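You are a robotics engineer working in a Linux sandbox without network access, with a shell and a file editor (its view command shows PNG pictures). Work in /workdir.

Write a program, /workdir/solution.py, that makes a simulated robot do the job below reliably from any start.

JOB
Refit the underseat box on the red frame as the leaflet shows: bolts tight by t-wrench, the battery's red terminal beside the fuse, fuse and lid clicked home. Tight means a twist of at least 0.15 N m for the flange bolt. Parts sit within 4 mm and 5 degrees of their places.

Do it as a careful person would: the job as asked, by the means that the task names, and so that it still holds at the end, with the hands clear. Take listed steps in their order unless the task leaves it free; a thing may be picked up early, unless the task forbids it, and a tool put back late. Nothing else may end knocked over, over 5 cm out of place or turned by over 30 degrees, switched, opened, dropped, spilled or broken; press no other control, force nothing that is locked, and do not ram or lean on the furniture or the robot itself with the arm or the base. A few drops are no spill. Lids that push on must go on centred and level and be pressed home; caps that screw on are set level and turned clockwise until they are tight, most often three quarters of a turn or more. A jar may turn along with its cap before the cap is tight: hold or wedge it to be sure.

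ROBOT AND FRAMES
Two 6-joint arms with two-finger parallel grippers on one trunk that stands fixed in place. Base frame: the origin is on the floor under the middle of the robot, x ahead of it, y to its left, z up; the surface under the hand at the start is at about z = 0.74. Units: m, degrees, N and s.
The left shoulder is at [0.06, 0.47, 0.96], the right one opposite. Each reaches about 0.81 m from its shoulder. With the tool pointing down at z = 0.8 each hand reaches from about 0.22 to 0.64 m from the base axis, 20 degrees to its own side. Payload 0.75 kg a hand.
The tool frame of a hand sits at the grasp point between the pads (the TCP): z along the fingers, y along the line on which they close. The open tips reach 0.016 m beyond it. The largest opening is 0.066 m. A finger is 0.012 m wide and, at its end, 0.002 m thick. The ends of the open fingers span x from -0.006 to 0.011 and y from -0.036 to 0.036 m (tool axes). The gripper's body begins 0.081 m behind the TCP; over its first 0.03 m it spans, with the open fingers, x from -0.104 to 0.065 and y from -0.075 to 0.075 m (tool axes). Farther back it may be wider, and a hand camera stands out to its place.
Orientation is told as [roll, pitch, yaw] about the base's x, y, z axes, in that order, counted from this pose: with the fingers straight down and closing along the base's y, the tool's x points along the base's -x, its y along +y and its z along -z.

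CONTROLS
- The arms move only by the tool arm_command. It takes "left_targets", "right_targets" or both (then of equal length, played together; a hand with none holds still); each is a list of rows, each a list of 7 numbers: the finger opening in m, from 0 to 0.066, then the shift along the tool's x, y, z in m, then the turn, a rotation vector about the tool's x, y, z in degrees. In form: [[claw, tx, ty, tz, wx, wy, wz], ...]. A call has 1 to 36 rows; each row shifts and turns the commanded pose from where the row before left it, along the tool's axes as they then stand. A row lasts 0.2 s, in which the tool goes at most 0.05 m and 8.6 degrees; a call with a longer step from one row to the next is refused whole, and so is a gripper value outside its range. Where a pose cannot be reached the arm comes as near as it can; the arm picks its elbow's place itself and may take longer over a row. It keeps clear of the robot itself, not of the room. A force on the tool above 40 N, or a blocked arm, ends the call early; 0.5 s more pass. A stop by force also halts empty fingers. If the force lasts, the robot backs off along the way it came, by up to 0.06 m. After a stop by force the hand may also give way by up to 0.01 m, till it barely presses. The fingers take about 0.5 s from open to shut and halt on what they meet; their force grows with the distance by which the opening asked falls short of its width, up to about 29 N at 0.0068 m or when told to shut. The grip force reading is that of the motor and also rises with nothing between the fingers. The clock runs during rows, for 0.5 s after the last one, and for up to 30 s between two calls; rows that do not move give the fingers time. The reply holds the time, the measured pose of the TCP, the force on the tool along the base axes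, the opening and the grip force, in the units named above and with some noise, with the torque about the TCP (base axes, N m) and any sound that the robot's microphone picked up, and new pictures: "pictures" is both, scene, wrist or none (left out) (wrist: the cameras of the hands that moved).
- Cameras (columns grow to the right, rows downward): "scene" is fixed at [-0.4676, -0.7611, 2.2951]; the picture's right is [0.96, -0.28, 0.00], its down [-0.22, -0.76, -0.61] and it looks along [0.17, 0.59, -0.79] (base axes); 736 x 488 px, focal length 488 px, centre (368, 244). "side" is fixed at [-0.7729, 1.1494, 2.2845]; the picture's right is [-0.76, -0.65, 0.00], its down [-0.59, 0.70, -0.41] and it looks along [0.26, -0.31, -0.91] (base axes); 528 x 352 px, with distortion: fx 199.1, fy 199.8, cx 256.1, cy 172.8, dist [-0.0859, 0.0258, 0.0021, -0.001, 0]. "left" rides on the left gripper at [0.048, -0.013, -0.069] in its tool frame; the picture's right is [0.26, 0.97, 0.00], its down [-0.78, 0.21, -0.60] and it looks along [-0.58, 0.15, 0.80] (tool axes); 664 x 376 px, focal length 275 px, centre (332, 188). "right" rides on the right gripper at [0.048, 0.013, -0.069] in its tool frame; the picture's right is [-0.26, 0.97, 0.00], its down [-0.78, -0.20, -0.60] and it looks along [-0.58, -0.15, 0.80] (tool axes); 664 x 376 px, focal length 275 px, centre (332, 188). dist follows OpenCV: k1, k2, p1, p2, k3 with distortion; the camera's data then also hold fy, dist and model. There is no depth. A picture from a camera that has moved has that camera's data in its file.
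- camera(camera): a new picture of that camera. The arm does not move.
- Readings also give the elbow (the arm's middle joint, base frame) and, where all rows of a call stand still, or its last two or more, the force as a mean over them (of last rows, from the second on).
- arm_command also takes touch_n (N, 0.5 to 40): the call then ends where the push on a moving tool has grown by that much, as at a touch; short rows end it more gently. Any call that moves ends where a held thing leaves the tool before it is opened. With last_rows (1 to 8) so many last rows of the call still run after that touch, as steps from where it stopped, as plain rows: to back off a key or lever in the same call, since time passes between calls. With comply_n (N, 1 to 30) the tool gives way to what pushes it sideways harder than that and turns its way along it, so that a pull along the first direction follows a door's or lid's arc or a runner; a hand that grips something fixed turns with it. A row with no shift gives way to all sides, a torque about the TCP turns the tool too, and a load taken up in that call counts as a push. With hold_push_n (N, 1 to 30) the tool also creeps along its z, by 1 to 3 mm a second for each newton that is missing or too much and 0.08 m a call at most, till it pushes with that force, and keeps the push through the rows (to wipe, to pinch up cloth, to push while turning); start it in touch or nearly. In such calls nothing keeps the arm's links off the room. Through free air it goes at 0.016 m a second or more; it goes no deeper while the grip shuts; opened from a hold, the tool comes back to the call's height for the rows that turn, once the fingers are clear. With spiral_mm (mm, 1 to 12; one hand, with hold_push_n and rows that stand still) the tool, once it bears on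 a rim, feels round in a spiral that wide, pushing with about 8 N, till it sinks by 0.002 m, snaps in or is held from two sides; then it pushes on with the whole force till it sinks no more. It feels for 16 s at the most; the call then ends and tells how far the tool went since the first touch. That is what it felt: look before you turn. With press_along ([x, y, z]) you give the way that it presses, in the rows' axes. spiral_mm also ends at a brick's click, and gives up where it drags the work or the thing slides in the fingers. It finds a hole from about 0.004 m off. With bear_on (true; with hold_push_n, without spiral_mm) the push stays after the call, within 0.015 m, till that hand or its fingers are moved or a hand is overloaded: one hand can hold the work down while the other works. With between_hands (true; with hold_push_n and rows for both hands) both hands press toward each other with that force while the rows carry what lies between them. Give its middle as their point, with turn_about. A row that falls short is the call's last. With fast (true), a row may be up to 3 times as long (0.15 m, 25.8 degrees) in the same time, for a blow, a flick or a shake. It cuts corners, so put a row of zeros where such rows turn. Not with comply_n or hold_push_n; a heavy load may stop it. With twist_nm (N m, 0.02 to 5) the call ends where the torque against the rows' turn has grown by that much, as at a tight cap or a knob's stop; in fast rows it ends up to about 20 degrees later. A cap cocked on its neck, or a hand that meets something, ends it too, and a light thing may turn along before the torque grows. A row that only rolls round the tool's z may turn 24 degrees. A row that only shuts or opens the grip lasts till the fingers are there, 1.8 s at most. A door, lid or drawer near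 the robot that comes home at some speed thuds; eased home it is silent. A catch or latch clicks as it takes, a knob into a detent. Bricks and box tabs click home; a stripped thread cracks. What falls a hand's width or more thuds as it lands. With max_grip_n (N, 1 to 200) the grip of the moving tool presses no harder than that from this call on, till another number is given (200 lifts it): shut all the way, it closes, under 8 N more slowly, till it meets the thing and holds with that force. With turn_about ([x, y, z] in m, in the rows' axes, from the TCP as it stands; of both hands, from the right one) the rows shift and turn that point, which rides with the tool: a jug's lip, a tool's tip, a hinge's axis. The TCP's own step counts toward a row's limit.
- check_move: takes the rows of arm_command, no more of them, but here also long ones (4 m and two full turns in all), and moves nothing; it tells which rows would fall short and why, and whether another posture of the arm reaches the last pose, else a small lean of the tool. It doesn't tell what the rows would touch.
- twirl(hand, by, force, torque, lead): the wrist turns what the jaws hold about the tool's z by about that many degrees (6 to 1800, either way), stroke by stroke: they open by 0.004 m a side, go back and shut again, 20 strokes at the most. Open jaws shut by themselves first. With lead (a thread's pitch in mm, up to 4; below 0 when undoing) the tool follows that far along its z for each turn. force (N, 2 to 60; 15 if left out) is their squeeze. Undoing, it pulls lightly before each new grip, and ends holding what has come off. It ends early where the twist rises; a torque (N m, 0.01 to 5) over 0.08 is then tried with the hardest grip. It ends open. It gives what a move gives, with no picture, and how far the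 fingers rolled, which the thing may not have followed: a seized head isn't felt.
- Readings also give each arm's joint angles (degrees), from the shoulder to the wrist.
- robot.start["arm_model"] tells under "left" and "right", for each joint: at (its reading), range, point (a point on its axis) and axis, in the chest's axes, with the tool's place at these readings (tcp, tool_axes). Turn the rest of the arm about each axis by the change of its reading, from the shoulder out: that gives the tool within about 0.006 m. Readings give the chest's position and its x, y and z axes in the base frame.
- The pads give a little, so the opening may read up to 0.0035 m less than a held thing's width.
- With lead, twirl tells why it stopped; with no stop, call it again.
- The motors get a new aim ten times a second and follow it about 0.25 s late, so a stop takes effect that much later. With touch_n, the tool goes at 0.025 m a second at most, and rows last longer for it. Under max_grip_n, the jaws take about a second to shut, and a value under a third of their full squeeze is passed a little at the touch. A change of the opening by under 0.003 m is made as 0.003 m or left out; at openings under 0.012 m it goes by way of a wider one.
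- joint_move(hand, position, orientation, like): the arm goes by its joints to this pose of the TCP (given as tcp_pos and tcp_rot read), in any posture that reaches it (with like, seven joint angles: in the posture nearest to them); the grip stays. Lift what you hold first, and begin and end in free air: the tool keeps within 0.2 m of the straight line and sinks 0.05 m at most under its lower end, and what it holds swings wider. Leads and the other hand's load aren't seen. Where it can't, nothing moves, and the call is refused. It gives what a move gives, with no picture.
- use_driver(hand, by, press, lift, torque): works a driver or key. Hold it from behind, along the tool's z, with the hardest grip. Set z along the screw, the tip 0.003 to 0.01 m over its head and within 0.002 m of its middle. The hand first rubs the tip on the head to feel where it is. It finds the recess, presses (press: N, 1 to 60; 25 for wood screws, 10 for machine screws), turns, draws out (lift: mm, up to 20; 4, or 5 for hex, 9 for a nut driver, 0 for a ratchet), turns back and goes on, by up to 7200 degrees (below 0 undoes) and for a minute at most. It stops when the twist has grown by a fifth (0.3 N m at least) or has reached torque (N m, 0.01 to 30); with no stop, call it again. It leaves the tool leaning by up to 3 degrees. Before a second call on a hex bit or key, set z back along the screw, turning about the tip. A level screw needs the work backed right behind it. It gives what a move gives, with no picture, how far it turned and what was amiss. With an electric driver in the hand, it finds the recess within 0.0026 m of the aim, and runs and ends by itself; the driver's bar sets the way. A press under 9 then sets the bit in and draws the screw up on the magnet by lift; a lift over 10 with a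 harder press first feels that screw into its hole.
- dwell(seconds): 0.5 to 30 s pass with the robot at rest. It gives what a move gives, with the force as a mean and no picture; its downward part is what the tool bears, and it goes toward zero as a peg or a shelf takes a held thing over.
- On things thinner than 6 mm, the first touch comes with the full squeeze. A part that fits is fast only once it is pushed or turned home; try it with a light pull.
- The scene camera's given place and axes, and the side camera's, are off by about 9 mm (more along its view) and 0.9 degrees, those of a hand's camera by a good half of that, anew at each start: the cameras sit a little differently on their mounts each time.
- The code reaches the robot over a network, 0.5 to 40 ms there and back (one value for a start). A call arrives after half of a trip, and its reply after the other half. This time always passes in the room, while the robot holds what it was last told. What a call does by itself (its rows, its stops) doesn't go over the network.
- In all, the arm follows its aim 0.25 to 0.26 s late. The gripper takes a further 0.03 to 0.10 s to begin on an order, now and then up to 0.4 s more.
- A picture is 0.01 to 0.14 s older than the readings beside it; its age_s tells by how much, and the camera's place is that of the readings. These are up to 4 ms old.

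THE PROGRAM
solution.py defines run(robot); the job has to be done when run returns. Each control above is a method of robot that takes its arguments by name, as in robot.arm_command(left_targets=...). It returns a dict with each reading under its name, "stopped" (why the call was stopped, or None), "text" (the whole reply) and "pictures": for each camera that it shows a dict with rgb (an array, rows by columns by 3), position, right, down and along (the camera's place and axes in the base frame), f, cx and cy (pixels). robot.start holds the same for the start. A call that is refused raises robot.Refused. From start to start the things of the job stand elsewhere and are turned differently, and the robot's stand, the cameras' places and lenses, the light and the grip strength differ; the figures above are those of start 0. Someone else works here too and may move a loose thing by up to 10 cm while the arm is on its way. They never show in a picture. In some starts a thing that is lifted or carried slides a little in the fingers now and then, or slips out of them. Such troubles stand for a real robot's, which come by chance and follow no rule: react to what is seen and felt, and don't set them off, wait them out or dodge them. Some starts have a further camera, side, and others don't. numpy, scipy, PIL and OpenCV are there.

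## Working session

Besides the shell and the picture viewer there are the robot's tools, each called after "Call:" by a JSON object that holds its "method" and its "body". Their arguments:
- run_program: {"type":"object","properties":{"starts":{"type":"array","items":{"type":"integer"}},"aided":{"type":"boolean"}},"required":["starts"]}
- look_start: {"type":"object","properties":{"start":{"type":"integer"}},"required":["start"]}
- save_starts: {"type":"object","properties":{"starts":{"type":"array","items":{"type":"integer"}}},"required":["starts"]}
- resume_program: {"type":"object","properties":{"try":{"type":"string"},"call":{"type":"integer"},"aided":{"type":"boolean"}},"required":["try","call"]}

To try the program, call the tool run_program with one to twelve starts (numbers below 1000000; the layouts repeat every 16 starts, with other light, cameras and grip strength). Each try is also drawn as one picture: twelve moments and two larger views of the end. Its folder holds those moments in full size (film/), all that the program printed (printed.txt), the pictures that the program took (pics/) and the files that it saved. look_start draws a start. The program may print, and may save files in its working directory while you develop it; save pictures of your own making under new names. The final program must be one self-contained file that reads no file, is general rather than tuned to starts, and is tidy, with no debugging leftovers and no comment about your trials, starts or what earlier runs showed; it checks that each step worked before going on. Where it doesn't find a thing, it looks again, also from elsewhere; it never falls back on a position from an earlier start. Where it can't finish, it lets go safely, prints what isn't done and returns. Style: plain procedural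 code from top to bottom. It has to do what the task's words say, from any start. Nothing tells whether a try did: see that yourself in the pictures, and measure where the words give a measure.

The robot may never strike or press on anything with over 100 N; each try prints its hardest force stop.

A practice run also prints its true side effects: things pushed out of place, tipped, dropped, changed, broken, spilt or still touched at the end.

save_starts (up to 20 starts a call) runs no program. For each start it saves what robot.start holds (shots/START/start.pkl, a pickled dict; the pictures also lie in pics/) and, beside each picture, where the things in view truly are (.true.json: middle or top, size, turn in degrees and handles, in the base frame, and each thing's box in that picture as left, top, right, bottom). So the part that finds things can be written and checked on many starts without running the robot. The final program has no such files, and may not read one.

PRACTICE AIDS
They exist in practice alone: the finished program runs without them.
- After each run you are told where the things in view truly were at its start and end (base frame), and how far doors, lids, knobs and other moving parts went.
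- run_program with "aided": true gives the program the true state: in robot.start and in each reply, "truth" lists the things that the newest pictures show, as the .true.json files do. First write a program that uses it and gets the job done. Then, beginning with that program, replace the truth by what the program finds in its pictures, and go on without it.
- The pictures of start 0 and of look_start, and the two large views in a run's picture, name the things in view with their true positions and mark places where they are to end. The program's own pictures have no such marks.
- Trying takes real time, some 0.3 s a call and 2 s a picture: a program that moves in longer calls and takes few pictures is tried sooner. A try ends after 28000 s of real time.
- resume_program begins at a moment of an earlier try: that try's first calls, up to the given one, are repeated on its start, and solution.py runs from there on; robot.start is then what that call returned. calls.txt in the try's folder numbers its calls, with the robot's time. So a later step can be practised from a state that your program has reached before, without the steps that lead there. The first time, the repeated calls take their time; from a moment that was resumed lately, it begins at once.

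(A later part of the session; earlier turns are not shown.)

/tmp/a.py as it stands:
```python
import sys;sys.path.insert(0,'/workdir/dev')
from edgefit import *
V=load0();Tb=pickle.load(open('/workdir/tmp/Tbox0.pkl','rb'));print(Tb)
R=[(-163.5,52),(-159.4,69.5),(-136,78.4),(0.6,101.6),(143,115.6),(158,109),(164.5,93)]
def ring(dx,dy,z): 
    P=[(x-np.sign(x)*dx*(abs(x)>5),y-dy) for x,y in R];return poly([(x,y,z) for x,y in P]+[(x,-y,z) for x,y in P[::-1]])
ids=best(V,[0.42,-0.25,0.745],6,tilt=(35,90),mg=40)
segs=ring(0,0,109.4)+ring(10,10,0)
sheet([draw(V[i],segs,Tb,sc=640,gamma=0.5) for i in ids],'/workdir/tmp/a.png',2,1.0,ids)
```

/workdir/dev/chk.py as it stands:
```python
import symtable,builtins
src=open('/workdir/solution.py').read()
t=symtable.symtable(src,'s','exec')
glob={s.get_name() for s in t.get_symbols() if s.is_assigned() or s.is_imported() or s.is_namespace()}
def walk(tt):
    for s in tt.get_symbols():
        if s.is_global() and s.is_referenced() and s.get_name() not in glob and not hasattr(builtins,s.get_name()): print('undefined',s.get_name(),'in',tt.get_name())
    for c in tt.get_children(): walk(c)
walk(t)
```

```bash
cd /workdir; for f in runs/06[3-7]_*/debug.txt; do awk '/^== step 13/{p=1} /^== step (14|-1)/{p=0} p&&/enter|press|heard|Trouble|   box /' $f | sed 's/tilt [0-9.]* az [-0-9.]* yaw [-0-9.]*//' | cut -c1-110 | sed "s|^|$(basename $(dirname $f) | sed s/start//)|"; done | head -190
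```

```text
063_0   box [495.2  50.  753.4]  0.51 | TRUE off [ 0.7 -0.1  1.6] yaw -90 tilt 0
063_0   enter 0 0 0 [-1.  -0.5  3.5]  | TRUE off [ 0.5 -0.3  0.1] yaw 91 tilt 2
063_0   [1705 arm_command] heard: snap
063_0   press 4 [443.9 121.3 816.2]  [-5.9, 6.1, 14.7] [-0.15, -0.33, 0.04]
063_14   box [ 494.9 -150.2  752.3]  0.53 | TRUE off [-1.2 -0.5  0.5] yaw -90 tilt 0
063_14   enter 0 0 0 [ 0.2 -1.   2.8]  | TRUE off [ 1.  -0.5 -3. ] yaw 89 tilt 1
063_14   press 4 [444.8 -79.  813.8]  [5.4, 5.4, 16.0] [-0.23, 0.12, -0.03]
063_14   [1440 arm_command] heard: snap
063_14   press 8 [444.7 -79.3 812.8]  [3.8, 3.0, 22.4] [0.0, 0.29, -0.01]
063_21   box [594.    1.  753.7]  0.51 | TRUE off [-0.5  1.1  1.9] yaw -90 tilt 0
063_21Trouble: the fuse could not be brought into a good grip
063_21   box [594.1   1.3 753.6]  0.51 | TRUE off [-0.3  1.2  1.8] yaw -90 tilt 0
063_21Trouble: the fuse could not be brought into a good grip
063_21   box [593.6   1.  753.8]  0.49 | TRUE off [-0.8  1.   2. ] yaw -90 tilt 0
063_21Trouble: the fuse could not be brought into a good grip
063_21   box [593.2   0.5 754.1]  0.49 | TRUE off [-1.2  0.4  2.3] yaw -90 tilt 0
063_21   enter 0 0 0 [-0.6 -0.6  6.6]  | TRUE off [-0.  -1.1 -1.2] yaw -91 tilt 1
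063_21   press 4 [543.8  70.9 816.3]  [-9.8, 6.6, 9.0] [-0.22, -0.25, 0.08]
063_21   [1792 arm_command] heard: snap
063_21   press 8 [543.7  71.1 814.6]  [-1.9, 2.0, 17.5] [0.11, 0.02, -0.08]
063_22   box [545.5   0.1 753.7]  0.49 | TRUE off [0.8 0.2 1.9] yaw -90 tilt 0
063_22   enter 0 0 0 [-1.6 -0.3  5.5]  | TRUE off [ 1.7 -1.2 -2. ] yaw -91 tilt 2
063_22   press 4 [495.   69.8 814.8]  [-3.3, 2.3, 10.2] [-0.04, -0.08, 0.05]
063_22   [1348 arm_command] heard: snap
063_22   press 8 [495.6  69.6 813.7]  [-10.5, 8.7, 15.3] [-0.29, -0.41, 0.05]
063_23   box [495.9 -50.2 753.2]  0.46 | TRUE off [ 0.2 -0.2  1.4] yaw -90 tilt 0
063_23   enter 0 0 0 [-2.4 -0.6  5.2]  | TRUE off [ 1.1 -2.5 -2.8] yaw 89 tilt 3
063_23   press 4 [445.8  18.5 813.1]  [10.2, -9.9, 15.9] [0.26, 0.18, -0.08]
063_23   [1285 arm_command] heard: snap
063_23   press 8 [445.6  17.9 812.6]  [-8.5, 9.0, 16.8] [-0.27, -0.53, 0.07]
063_24   box [447.2   0.3 754.6]  0.48 | TRUE off [2.7 0.4 2.8] yaw -90 tilt 0
063_24   enter 0 0 0 [ 1.7 -0.2  3.8]  | TRUE off [ 3.1 -1.  -1.7] yaw -91 tilt 2
063_24   press 4 [396.4  69.5 815.5]  [-2.5, 2.3, 14.5] [0.3, 0.1, 0.0]
063_24   [1432 arm_command] heard: snap
063_24   press 8 [396.4  69.5 814.7]  [-3.4, 4.7, 19.5] [-0.11, -0.22, -0.02]
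063_5   box [593.3   0.1 753. ]  0.52 | TRUE off [-1.  -0.   1.2] yaw -90 tilt 0
063_5   enter 0 0 0 [0.6 0.2 4.3]  | TRUE off [-0.2 -1.5 -2.3] yaw 88 tilt 2
063_5   press 4 [543.2  69.7 815.1]  [-8.2, 4.9, 12.6] [-0.15, -0.19, 0.08]
063_5   [1498 arm_command] heard: snap
063_5   press 8 [543.2  70.3 813.7]  [4.6, -3.1, 19.4] [0.41, 0.1, -0.08]
066_25   box [ 393.1 -100.6  753.3]  0.52 | TRUE off [-1.9  0.2  1.5] yaw -90 tilt 0
066_25   enter 0 0 0 [-2.1 -0.1  4.8]  | TRUE off [-1.5 -1.8 -0.1] yaw -89 tilt 3
066_25   press 4 [341.5 -32.1 816.1]  [-4.4, 7.6, 12.5] [-0.05, -0.15, -0.03]
066_25   [1547 arm_command] heard: snap
066_25   press 8 [341.8 -31.6 815.2]  [0.5, 0.7, 20.5] [-0.05, 0.02, -0.01]
066_27   box [494.9 -48.9 753.7]  0.47 | TRUE off [-0.   1.   1.9] yaw -90 tilt 0
066_27   enter 0 0 0 [-1.  -0.5  3.5]  | TRUE off [ 0.5 -0.2 -1.9] yaw 91 tilt 0
066_27   press 4 [443.6  20.6 815.5]  [-3.3, 2.6, 11.4] [-0.21, -0.2, 0.08]
066_27   [1403 arm_command] heard: snap
066_27   press 8 [443.4  20.7 814.4]  [2.1, -1.8, 21.4] [0.09, 0.14, -0.05]
066_28   box [544.9  49.5 753.4]  0.49 | TRUE off [ 0.1 -0.6  1.6] yaw -90 tilt 0
066_28   enter 0 0 0 [0.7 0.1 5. ]  | TRUE off [ 0.5 -1.5 -1.7] yaw -91 tilt 2
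066_28   press 4 [493.8 119.2 814.8]  [7.7, -6.7, 15.3] [0.23, 0.32, -0.01]
066_28   [1319 arm_command] heard: snap
066_28   press 8 [493.7 119.3 813.8]  [-9.0, 7.5, 17.4] [-0.26, -0.37, -0.02]
066_31   box [494.2 -49.4 753.4]  0.53 | TRUE off [-0.4  0.6  1.6] yaw -90 tilt 0
066_31   enter 0 0 0 [-1.4 -0.5  4.2]  | TRUE off [ 0.6 -0.7 -1.4] yaw 90 tilt 1
066_31   press 4 [444.   19.4 815.7]  [5.4, -5.9, 14.0] [0.08, 0.07, -0.01]
066_31   [1386 arm_command] heard: snap
066_31   press 8 [443.9  19.9 814.7]  [-7.9, 7.6, 17.3] [-0.44, -0.38, 0.17]
066_32   box [492.8  49.  753.6]  0.52 | TRUE off [-1.9 -1.   1.8] yaw -90 tilt 0
066_32   enter 0 0 0 [-0.5  0.8 10.3]  | TRUE off [-1.9  0.3 -1.3] yaw 89 tilt 0
066_32   enter -0.6 0 0 [ 1.7  0.2 12.7]  | TRUE off [-2.5  1.2 -1.8] yaw 89 tilt 7
066_32   enter -0.6 -1.0 0 [ 0.5  1.5 12.4]  | TRUE off [-2.2  1.3 -2.2] yaw 88 tilt 9
066_32   enter -0.6 1.0 0 [ 0.1  0.6 12.2]  | TRUE off [-2.2  1.8 -2.3] yaw 87 tilt 9
066_32   enter 1.1 -0.0 0 [ 0.1 -0.6 12.2]  | TRUE off [-2.3  1.8 -2.3] yaw 87 tilt 9
066_32   enter -1.1 -0.0 0 [ 0.7  1.  12.5]  | TRUE off [-2.7  2.2 -2. ] yaw 88 tilt 8
066_32   enter 0.5 -1.0 0 [-0.2  0.8 10.9]  | TRUE off [-1.9  0.1 -1.6] yaw 88 tilt 2
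066_32   enter 0.6 1.0 0 [ 0.8  1.4 14. ]  | TRUE off [-2.4  1.2  0.5] yaw 88 tilt 8
066_32   enter -2.0 -0.0 0 [ 1.8  0.1 14.1]  | TRUE off [-1.6  1.1 -0.4] yaw 88 tilt 6
066_32   enter -1.2 -1.6 0 [ 0.8  1.3 12.2]  | TRUE off [-2.5 -0.1 -0.3] yaw 89 tilt 2
066_32   enter 0.4 -1.9 0 [-0.6  1.3 12.8]  | TRUE off [-2.4  2.4 -0.7] yaw 89 tilt 10
066_32   enter 1.8 -0.9 0 [-1.1  1.4 13. ]  | TRUE off [-2.3  1.  -0.5] yaw 90 tilt 7
066_32   enter 1.8 0.9 0 [-2.1  0.3  3. ]  | TRUE off [-1.4  0.9 -0.5] yaw 90 tilt 2
066_32   press 4 [441.6 122.2 816.2]  [-5.0, 4.4, 12.9] [-0.24, -0.05, 0.04]
066_32   [1515 arm_command] heard: snap
066_32   press 8 [441.1 122.1 815.4]  [-8.5, 6.5, 18.4] [-0.09, -0.42, 0.02]
067_26   box [ 446.4 -100.4  753.8]  0.53 | TRUE off [ 0.5 -0.3  2. ] yaw -90 tilt 0
067_26   enter 0 0 0 [-0.7 -0.4  3.6]  | TRUE off [ 1.2 -1.   0. ] yaw -91 tilt 1
067_26   press 4 [395.6 -30.1 816.9]  [-6.5, 6.8, 16.6] [-0.11, -0.35, 0.17]
067_26   [1602 arm_command] heard: snap
067_26   press 8 [395.7 -29.7 816.1]  [-10.0, 11.0, 20.3] [-0.29, -0.36, 0.24]
067_29   box [494.6  51.1 753.4]  0.49 | TRUE off [0.  1.  1.6] yaw -90 tilt 0
067_29   enter 0 0 0 [0.5 0.7 2.7]  | TRUE off [-0.5  1.1 -0.7] yaw 91 tilt 1
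067_29   press 4 [442.8 122.  816.1]  [6.9, -6.0, 15.8] [0.01, 0.28, 0.03]
067_29   [1586 arm_command] heard: snap
067_29   press 8 [442.9 122.2 815.1]  [1.0, -2.0, 19.0] [-0.26, 0.07, 0.1]
067_30   box [ 494.3 -149.5  753.5]  0.5 | TRUE off [-0.5  0.5  1.7] yaw -90 tilt 0
067_30   enter 0 0 0 [ 0.7 -0.1  3.6]  | TRUE off [-0.2  1.  -1.1] yaw 90 tilt 0
067_30   press 4 [443.5 -77.4 815.7]  [2.2, 1.8, 16.2] [-0.06, 0.19, -0.02]
067_30   [1311 arm_command] heard: snap
067_30   press 8 [443.4 -77.9 814.9]  [-9.6, -10.1, 21.7] [0.25, -0.31, 0.03]
067_33   box [543.7 -98.  751.2]  0.51 | TRUE off [-0.7  1.6 -0.6] yaw -90 tilt 0
067_33   enter 0 0 0 [ 1.3 -0.1  3.7]  | TRUE off [-0.3  1.5 -1.5] yaw 90 tilt 1
067_33   press 4 [492.8 -26.2 815.3]  [5.8, 3.7, 18.2] [-0.53, -0.15, 0.02]
067_33   press 8 [492.9 -26.1 815.2]  [7.8, 7.2, 25.1] [-0.47, -0.05, 0.06]
067_33   press 12 [493.3 -26.1 815.2]  [-7.9, -5.7, 28.6] [-0.33, -0.68, -0.13]
067_33   press 16 [492.9 -26.  815.2]  [-8.7, -7.6, 32.7] [-0.44, -0.31, 0.06]
067_33 ['traced', 'fit_fuse', 'press_home']
067_33Trouble: the fuse does not click home
067_33   box [543.6 -98.4 750.7]  0.51 | TRUE off [-0.8  1.2 -1.1] yaw -90 tilt 0
067_33   enter 0 0 0 [ 1.5 -0.8 10.8]  | TRUE off [ 0.5  2.3 -2.9] yaw -90 tilt 1
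067_33   enter -0.6 0 0 [1.6 0.4 5.5]  | TRUE off [-0.8  2.5 -2.2] yaw -90 tilt 2
067_33   [1408 arm_command] heard: snap
067_33   press 4 [492.8 -25.8 814. ]  [-10.9, -7.2, 12.0] [0.31, -0.44, -0.21]
067_34   box [543.9 -99.8 753.4]  0.5 | TRUE off [-0.7  0.2  1.6] yaw -90 tilt 0
067_34   enter 0 0 0 [-1.7  1.1 12.6]  | TRUE off [-1.6  1.5 -0.2] yaw 91 tilt 1
067_34   enter -0.6 0 0 [-0.7 -0.7  8. ]  | TRUE off [-1.3  1.6 -0.8] yaw 89 tilt 3
067_34   enter -0.6 -1.0 0 [ 0.1  1.2 12.3]  | TRUE off [-1.3  4.8 -2.4] yaw 90 tilt 4
067_34   enter -0.6 1.0 0 [-1.9 -0.5  5.3]  | TRUE off [-1.   2.7 -2.5] yaw 90 tilt 4
067_34   press 4 [492.3 -27.  817.5]  [-2.7, -1.9, 13.5] [-0.14, 0.21, 0.01]
067_34   press 8 [492.5 -26.9 817.4]  [7.8, 4.6, 22.7] [-0.62, 1.03, 0.3]
067_34   press 12 [492.4 -27.1 816.9]  [-10.8, -8.3, 23.7] [-0.06, 0.27, -0.07]
067_34   press 16 [492.7 -26.9 816.7]  [8.1, 5.2, 36.3] [-0.96, 0.85, 0.24]
067_34 ['traced', 'fit_fuse', 'press_home']
067_34Trouble: the fuse does not click home
067_34   box [544.1 -99.6 753.5]  0.51 | TRUE off [-0.6  0.3  1.7] yaw -90 tilt 0
067_34   enter 0 0 0 [-1.9  0.2  6.8]  | TRUE off [-0.4  2.6 -1.7] yaw 92 tilt 1
067_34   press 4 [493.7 -17.7 816.6]  [-1.9, -1.5, 11.9] [0.0, -0.25, -0.11]
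067_34   press 8 [493.8 -17.6 816.6]  [-7.2, -6.0, 17.6] [0.11, -0.05, -0.12]
067_34   press 12 [493.8 -17.6 816.4]  [-11.5, -8.3, 22.5] [0.15, 0.02, -0.14]
067_34   press 16 [493.8 -17.5 816.2]  [-0.4, -1.5, 30.6] [-0.57, 0.53, 0.14]
067_34 ['traced', 'fit_fuse', 'press_home']
067_34Trouble: the fuse does not click home
067_34   box [543.3 -99.8 753.1]  0.53 | TRUE off [-1.5  0.1  1.3] yaw -90 tilt 0
067_34   enter 0 0 0 [ 1.4 -0.2  4.2]  | TRUE off [-1.2  2.2 -0.7] yaw -90 tilt 1
067_34   press 4 [492.6 -27.5 816. ]  [6.9, 5.3, 15.0] [-0.21, 0.09, 0.06]
067_34   [1630 arm_command] heard: snap
067_34   press 8 [492.5 -27.1 815. ]  [-7.6, -6.4, 18.9] [-0.11, 0.06, -0.05]
067_35   box [495.2  50.5 753.4]  0.5 | TRUE off [0.5 0.6 1.6] yaw -90 tilt 0
067_35   enter 0 0 0 [-2.4  0.5  5.5]  | TRUE off [ 0.6 -1.5 -1.4] yaw 89 tilt 3
067_35   press 4 [444.7 119.3 815.7]  [0.2, 0.0, 14.0] [0.08, 0.19, -0.07]
067_35   [1608 arm_command] heard: snap
067_35   press 8 [444.5 119.2 814.7]  [-6.1, 4.3, 18.6] [-0.12, -0.4, 0.0]
067_36   box [543.8 -50.  753.4]  0.5 | TRUE off [-1.   0.1  1.6] yaw -90 tilt 0
067_36   enter 0 0 0 [-1.  -1.1  3.1]  | TRUE off [ 0.4 -1.  -0.7] yaw 90 tilt 1
067_36   press 4 [493.4  19.5 815.9]  [-1.1, 0.5, 16.9] [0.23, 0.11, 0.03]
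067_36   [1533 arm_command] heard: snap
067_36   press 8 [492.6  19.7 814.5]  [3.1, -1.6, 22.6] [0.4, 0.3, -0.11]
```

```bash
cd /workdir; wc -l src/*.py; ls runs | tail -20; cat dev/mk.sh
```

```text
   238 src/p1.py
   173 src/p2.py
   185 src/p3.py
   252 src/p4.py
   109 src/p5.py
   206 src/p6.py
    29 src/p7.py
    91 src/p7a.py
    78 src/p7b.py
   239 src/p7c.py
   200 src/p8.py
   221 src/p9.py
   409 src/p9a.py
    66 src/p9b.py
  2496 total
063_start9
064_start0
065_start0
066_start25
066_start26
066_start27
066_start28
066_start29
066_start31
066_start32
066_start37
067_start26
067_start29
067_start30
067_start33
067_start34
067_start35
067_start36
067_start37
068_start37
#!/bin/bash
# usage: mk.sh [dev modules...]  -> solution.py = src/p*.py + dev modules
cd /workdir; f=""; for a in "$@"; do f="$f dev/$a.py"; done; cat src/p*.py $f > solution.py; python -c "import ast;ast.parse(open('solution.py').read())"
python dev/chk.py
```

```bash
cd /workdir; cat src/p9.py 2>/dev/null || ls src
```

```text
# ------------------------------------------------------ the box and its parts

def hole(name, n, height):
    return at(PLACE[name], np.r_[HOLES[n], height] * MM)


def see_ring(views, model, point):
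    """The middle of a hole or collar that is expected at a point."""
    T, score = refine(views, model, shift(point), [2, 2, 0.7, 0, 0, 0], (3, 2, 2, 1, 1, 0, 0, 0))
    print('   ring', ((T[:3, 3] - point) * 1000).round(1), round(score, 2))  # DBG
    if score < 0.15:
        raise Failed('a hole for a bolt is not seen')
    return T[:3, 3]


def see_box(x, tilt=0.3):
    """Look at the part of the box around x (mm), and note where the box is as seen from there."""
    views = look(at(PLACE['box'], np.array([x, 0, 105]) * MM), 0.2, 3, ('box', 'frame', 'battery'), (0, 40))
    B, score = refine(views, BOX, PLACE['box'], [2, 2, 3 * tilt, tilt, 0.7 * tilt, 0.5])
    print('   box', desc(B), round(score, 2), NOW['is']('box', B))  # DBG
    if score < SURE:
        raise Failed('the box is not seen on the frame')
    put('box', B)


def eased(h, P):
    """The tool's pose that has the box at P. If the box has swung so that the hand has no room there, the hand
    turns back as far as it needs to; the frame then swings the box back."""
    tools = [P @ inv(ARM[h]['inside']) @ about(PAD, ry(turn)) for turn in sorted(range(-30, 31, 3), key=abs)]
    return max(tools, key=lambda T: min(least_room(h, trace(h, ARM[h]['q'], [T]), 0.012, ('load',), 0.03), 0.004))


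def lower_box(seat):
    h, _ = fetch('box', [lifts(up(0.02) @ seat, 0.125)])
    for height in (0.135, 0.122, 0.075, 0.045):
        T = eased(h, up(height) @ seat)
        line(h, T, step=0.005)
        learn(h)
        settle(h, T, ARM[h]['centre'], 0.002, 0.15, 4)
        print('   box at', height, desc(inv(seat) @ held(h)), 'strain', strain(h, joints(h)))  # DBG
        if here(h)[2, 3] > T[2, 3] + 0.012:
            raise Failed('the box has caught on the frame')
        if height > 0.05:
            check_hold(h)
    for height in (0.025, 0.006):
        line(h, eased(h, up(height) @ seat), step=0.004)
        print('   box at', height, desc(inv(seat) @ held(h)), NOW['read'][h + '_wrist_force'])  # DBG
    put('box', seat)
    let_go(h, 0.012, 0.06)
    see_box(0, 0.8)


def fit_box():
    """Clear the frame, note where two of its holes are, and lower the box into it."""
    def seated():
        B = PLACE['box']
        return apart(B, seat) < 0.006 and angle(B, seat) < 2 and B[2, 3] < seat[2, 3] + 0.003

    seat = level(PLACE['frame']) @ up(BOX_RISE * MM)
    for name in ['fuse'] + BOLTS:
        if name in WORLD and cv2.pointPolygonTest(np.float32(RIM), at(inv(seat), middle(name))[:2] / MM, True) > -45:
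            fetch(name, [])
    for n in {0, 2} - set(THREADS):
        views = look(hole('frame', n, PLATE_TOP), 0.15, 3, ('frame',), (0, 35))
        THREADS[n] = see_ring(views, THREAD, hole('frame', n, PLATE_TOP)), views
    first, second = THREADS[0][0], THREADS[2][0]
    R = rz(bearing(second - first) - bearing(HOLES[2] - HOLES[0]))
    seat = pose(R, (first + second) / 2 - R @ np.r_[(HOLES[0] + HOLES[2]) / 2, PLATE_TOP - BOX_RISE] * MM)
    if apart(PLACE['box'], seat) < 0.15:
        locate('box')
    if not seated():
        lower_box(seat)
    if not seated():
        raise Failed('the box does not sit on the frame')
    FITTED.add('box')


def collar_error(n):
    """How far the n-th collar has to move to be over its hole, as seen from where the hole was seen."""
    thread, views = THREADS[n]
    park(OTHER[views[0]['hand']])
    above = thread + (COLLAR_TOP + BOX_RISE - PLATE_TOP) * MM * Z
    return (above - see_ring([look_again(view) for view in views], COLLAR, above)) * [1, 1, 0]


def drag_box(end, by):
    """Take the wall of the box near one of its ends, and shift it a little."""
    options = [(effort(h, 'box', lifts(PLACE['box'], 0.03), how, 0.014), h, how)
               for h in HANDS for how in wall_grips((105 * end, 120 * end), 4)]
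    cost, h, how = min(options, key=lambda option: option[0])
    if np.isinf(cost):
        raise Failed('no hand reaches the end of the box')
    park(OTHER[h])
    T = PLACE['box'] @ how['tool']
    go_above(h, T, 0.03, 0.014)
    pinch(h, T, 0.014)
    slide = ((here(h) - T)[:3, 3] @ T[:3, 1]) * T[:3, 1]
    settle(h, shift((by - slide) * [1, 1, 0]) @ here(h), tolerance=0.0004, tries=5)
    let_go(h, 0.014, 0.03)


def line_up_box():
    """Bring the collars of the box over the frame's holes."""
    for attempt in range(8):
        errors = {np.sign(HOLES[n][0]): collar_error(n) for n in THREADS}
        print('   line up', {k: (e * 1000).round(1) for k, e in errors.items()})  # DBG
        end = max(errors, key=lambda end: np.linalg.norm(errors[end]))
        if np.linalg.norm(errors[end]) < 0.0011 + 0.00015 * attempt:
            return
        see_box(140 * end)
        drag_box(end, 0.85 * errors[end])
    raise Failed('the box could not be lined up with the holes')


def stands(name, seat):
    """Tell if a bolt that was set down near its seat is seen to stand there."""
    if name not in WORLD or apart(PLACE[name], seat) > 0.004:
        return False
    views = look(middle(name), 0.13, 2, (name, 'box'), (25, 60))
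    P, score = max((refine(views, BOLT, seat @ pose(rz(yaw)), [1, 1, 1, 3, 3, 8], solids=WORLD['box'])
                    for yaw in (0, 20, 40)), key=lambda fit: fit[1])
    print('   started', desc(inv(seat) @ P), round(score, 2), NOW['is'](name, P))  # DBG
    upright = score > 0.12 and slant(P[:3, 2]) < 8 and P[2, 3] < seat[2, 3] + 0.003
    put(name, level(P) if upright else P)
    return upright


def start_bolt(n):
    """Set a bolt into the n-th hole and give it a first turn with the fingers."""
    name = BOLTS[n]
    collar = hole('box', n, COLLAR_TOP)
    if not stands(name, shift(collar + 0.0048 * Z)):
        seat = shift(see_ring(look(collar, 0.15, 3, ('box', 'frame'), (0, 40)), COLLAR, collar) + 0.0048 * Z)
        stages = (0, 0), (0, 20), (0, 40), (0.03, 40), (0.03, 20), (0.03, 0)
        endings = [[up(z) @ seat @ pose(rz(yaw - turn)) for z, turn in stages] for yaw in range(0, 360, 15)]
        h, way = fetch(name, endings)
        T = enter(h, way[0], 0.0052, 0.0065, 0.0012, 0.012, check_hold)
        foot = at(T, ARM[h]['inside'][:3, 3])
        qs = trace(h, ARM[h]['q'], [up(-0.003) @ about(foot, rz(-turn)) @ T for turn in range(5, 41, 5)])
        if qs is None or not follow(h, qs):
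            raise Failed('the %s cannot be turned' % name)
        print('   turned', desc(inv(seat) @ held(h)), NOW['spy'](h))  # DBG
        put(name, seat)
        let_go(h, 0.022, 0.03)
        if not stands(name, seat):
            raise Failed('the %s does not stand in its hole' % name)
    FITTED.add(name)


def press_home(h, T):
    """Lower the held thing to T and push it straight down, harder each time, until it is heard to click."""
    clicks = NOW['clicks']
    line(h, T, step=0.003)
    q = ARM[h]['q']
    down = torques(h, q, -Z, PAD)
    for force in (4, 8, 12, 16):
        send(h, [aim(h, q, np.clip(down / 0.05, -1, 1)) + np.degrees(force * down / STIFFNESS)] * 3)
        print('   press', force, desc(held(h)), NOW['read'][h + '_wrist_force'], NOW['read'][h + '_ft_torque'])  # DBG
        if NOW['clicks'] > clicks:
            return
    raise Failed('the %s does not click home' % ARM[h]['thing'])


def sits(seat):
    """Tell if the battery, if it was set down near its seat, is seen to sit there."""
    if 'battery' not in WORLD or apart(PLACE['battery'], seat) > 0.04:
        return False
    views = look(middle('battery') + 0.045 * Z, 0.2, 2, ('box', 'battery'))
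    P, score = refine(views, BATTERY, PLACE['battery'], [2, 2, 3, 2, 2, 2], solids=WORLD['box'])
    print('   fitted', desc(inv(seat) @ P), round(score, 2), NOW['is']('battery', P))  # DBG
    put('battery', P)
    return score > 0.15 and apart(P @ up(0.07), seat @ up(0.07)) < 0.004 and angle(P, seat) < 4


def fit_battery():
    """The battery's red terminal is at its low y, as is the fuse in the box."""
    see_box(-110)
    seat = PLACE['box'] @ shift(np.array([-111.9, 0, 4.4]) * MM)
    if not sits(seat):
        h, _ = fetch('battery', [lifts(up(0.015) @ seat, 0.1)])
        T = enter(h, seat, 0.0296, 0.006, 0.002, 0.04, check_hold)
        low = next((z for z in (0.002, 0.005, 0.008, 0.012)
                    if least_room(h, straight(h, ARM[h]['q'], up(z) @ T), 0.044, ('load',), 0.002) > 0.001), 0.015)
        line(h, up(low) @ T, step=0.004)
        print('   lowered', low, desc(inv(seat) @ held(h)), NOW['spy'](h))  # DBG
        put('battery', seat)
        let_go(h, 0.046, 0.05)
        if not sits(seat):
            raise Failed('the battery does not sit in its well')
    FITTED.add('battery')


def fit_fuse():
    if 'fuse' in FITTED:
        return
    see_box(SOCKET[0])
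    h, way = fetch('fuse', [lifts(PLACE['box'] @ pose(rz(yaw), (SOCKET - 14 * Z) * MM), 0.06) for yaw in (0, 180)])
    seat = up(-0.003) @ way[0]
    press_home(h, enter(h, seat, 0.011, 0.008, 0.0008, 0.015, check_hold))
    put('fuse', seat)
    FITTED.add('fuse')
    let_go(h, 0.03, 0.06)


def fit_lid():
    if 'lid' in FITTED:
        return
    see_box(-107)
    seat = PLACE['box'] @ shift(np.array([-107, 0, 99.5]) * MM)
    h, _ = fetch('lid', [lifts(seat, 0.04)])
    I = ARM[h]['inside']
    for height in (0.013, 0.005):
        line(h, up(height + 0.001) @ seat @ inv(I), step=0.008)
        learn(h)
        settle(h, up(height) @ seat @ inv(I), I[:3, 3], 0.0006, 0.06, 5)
    press_home(h, seat @ inv(I))
    put('lid', seat)
    FITTED.add('lid')
    let_go(h, 0.026, 0.04)
```

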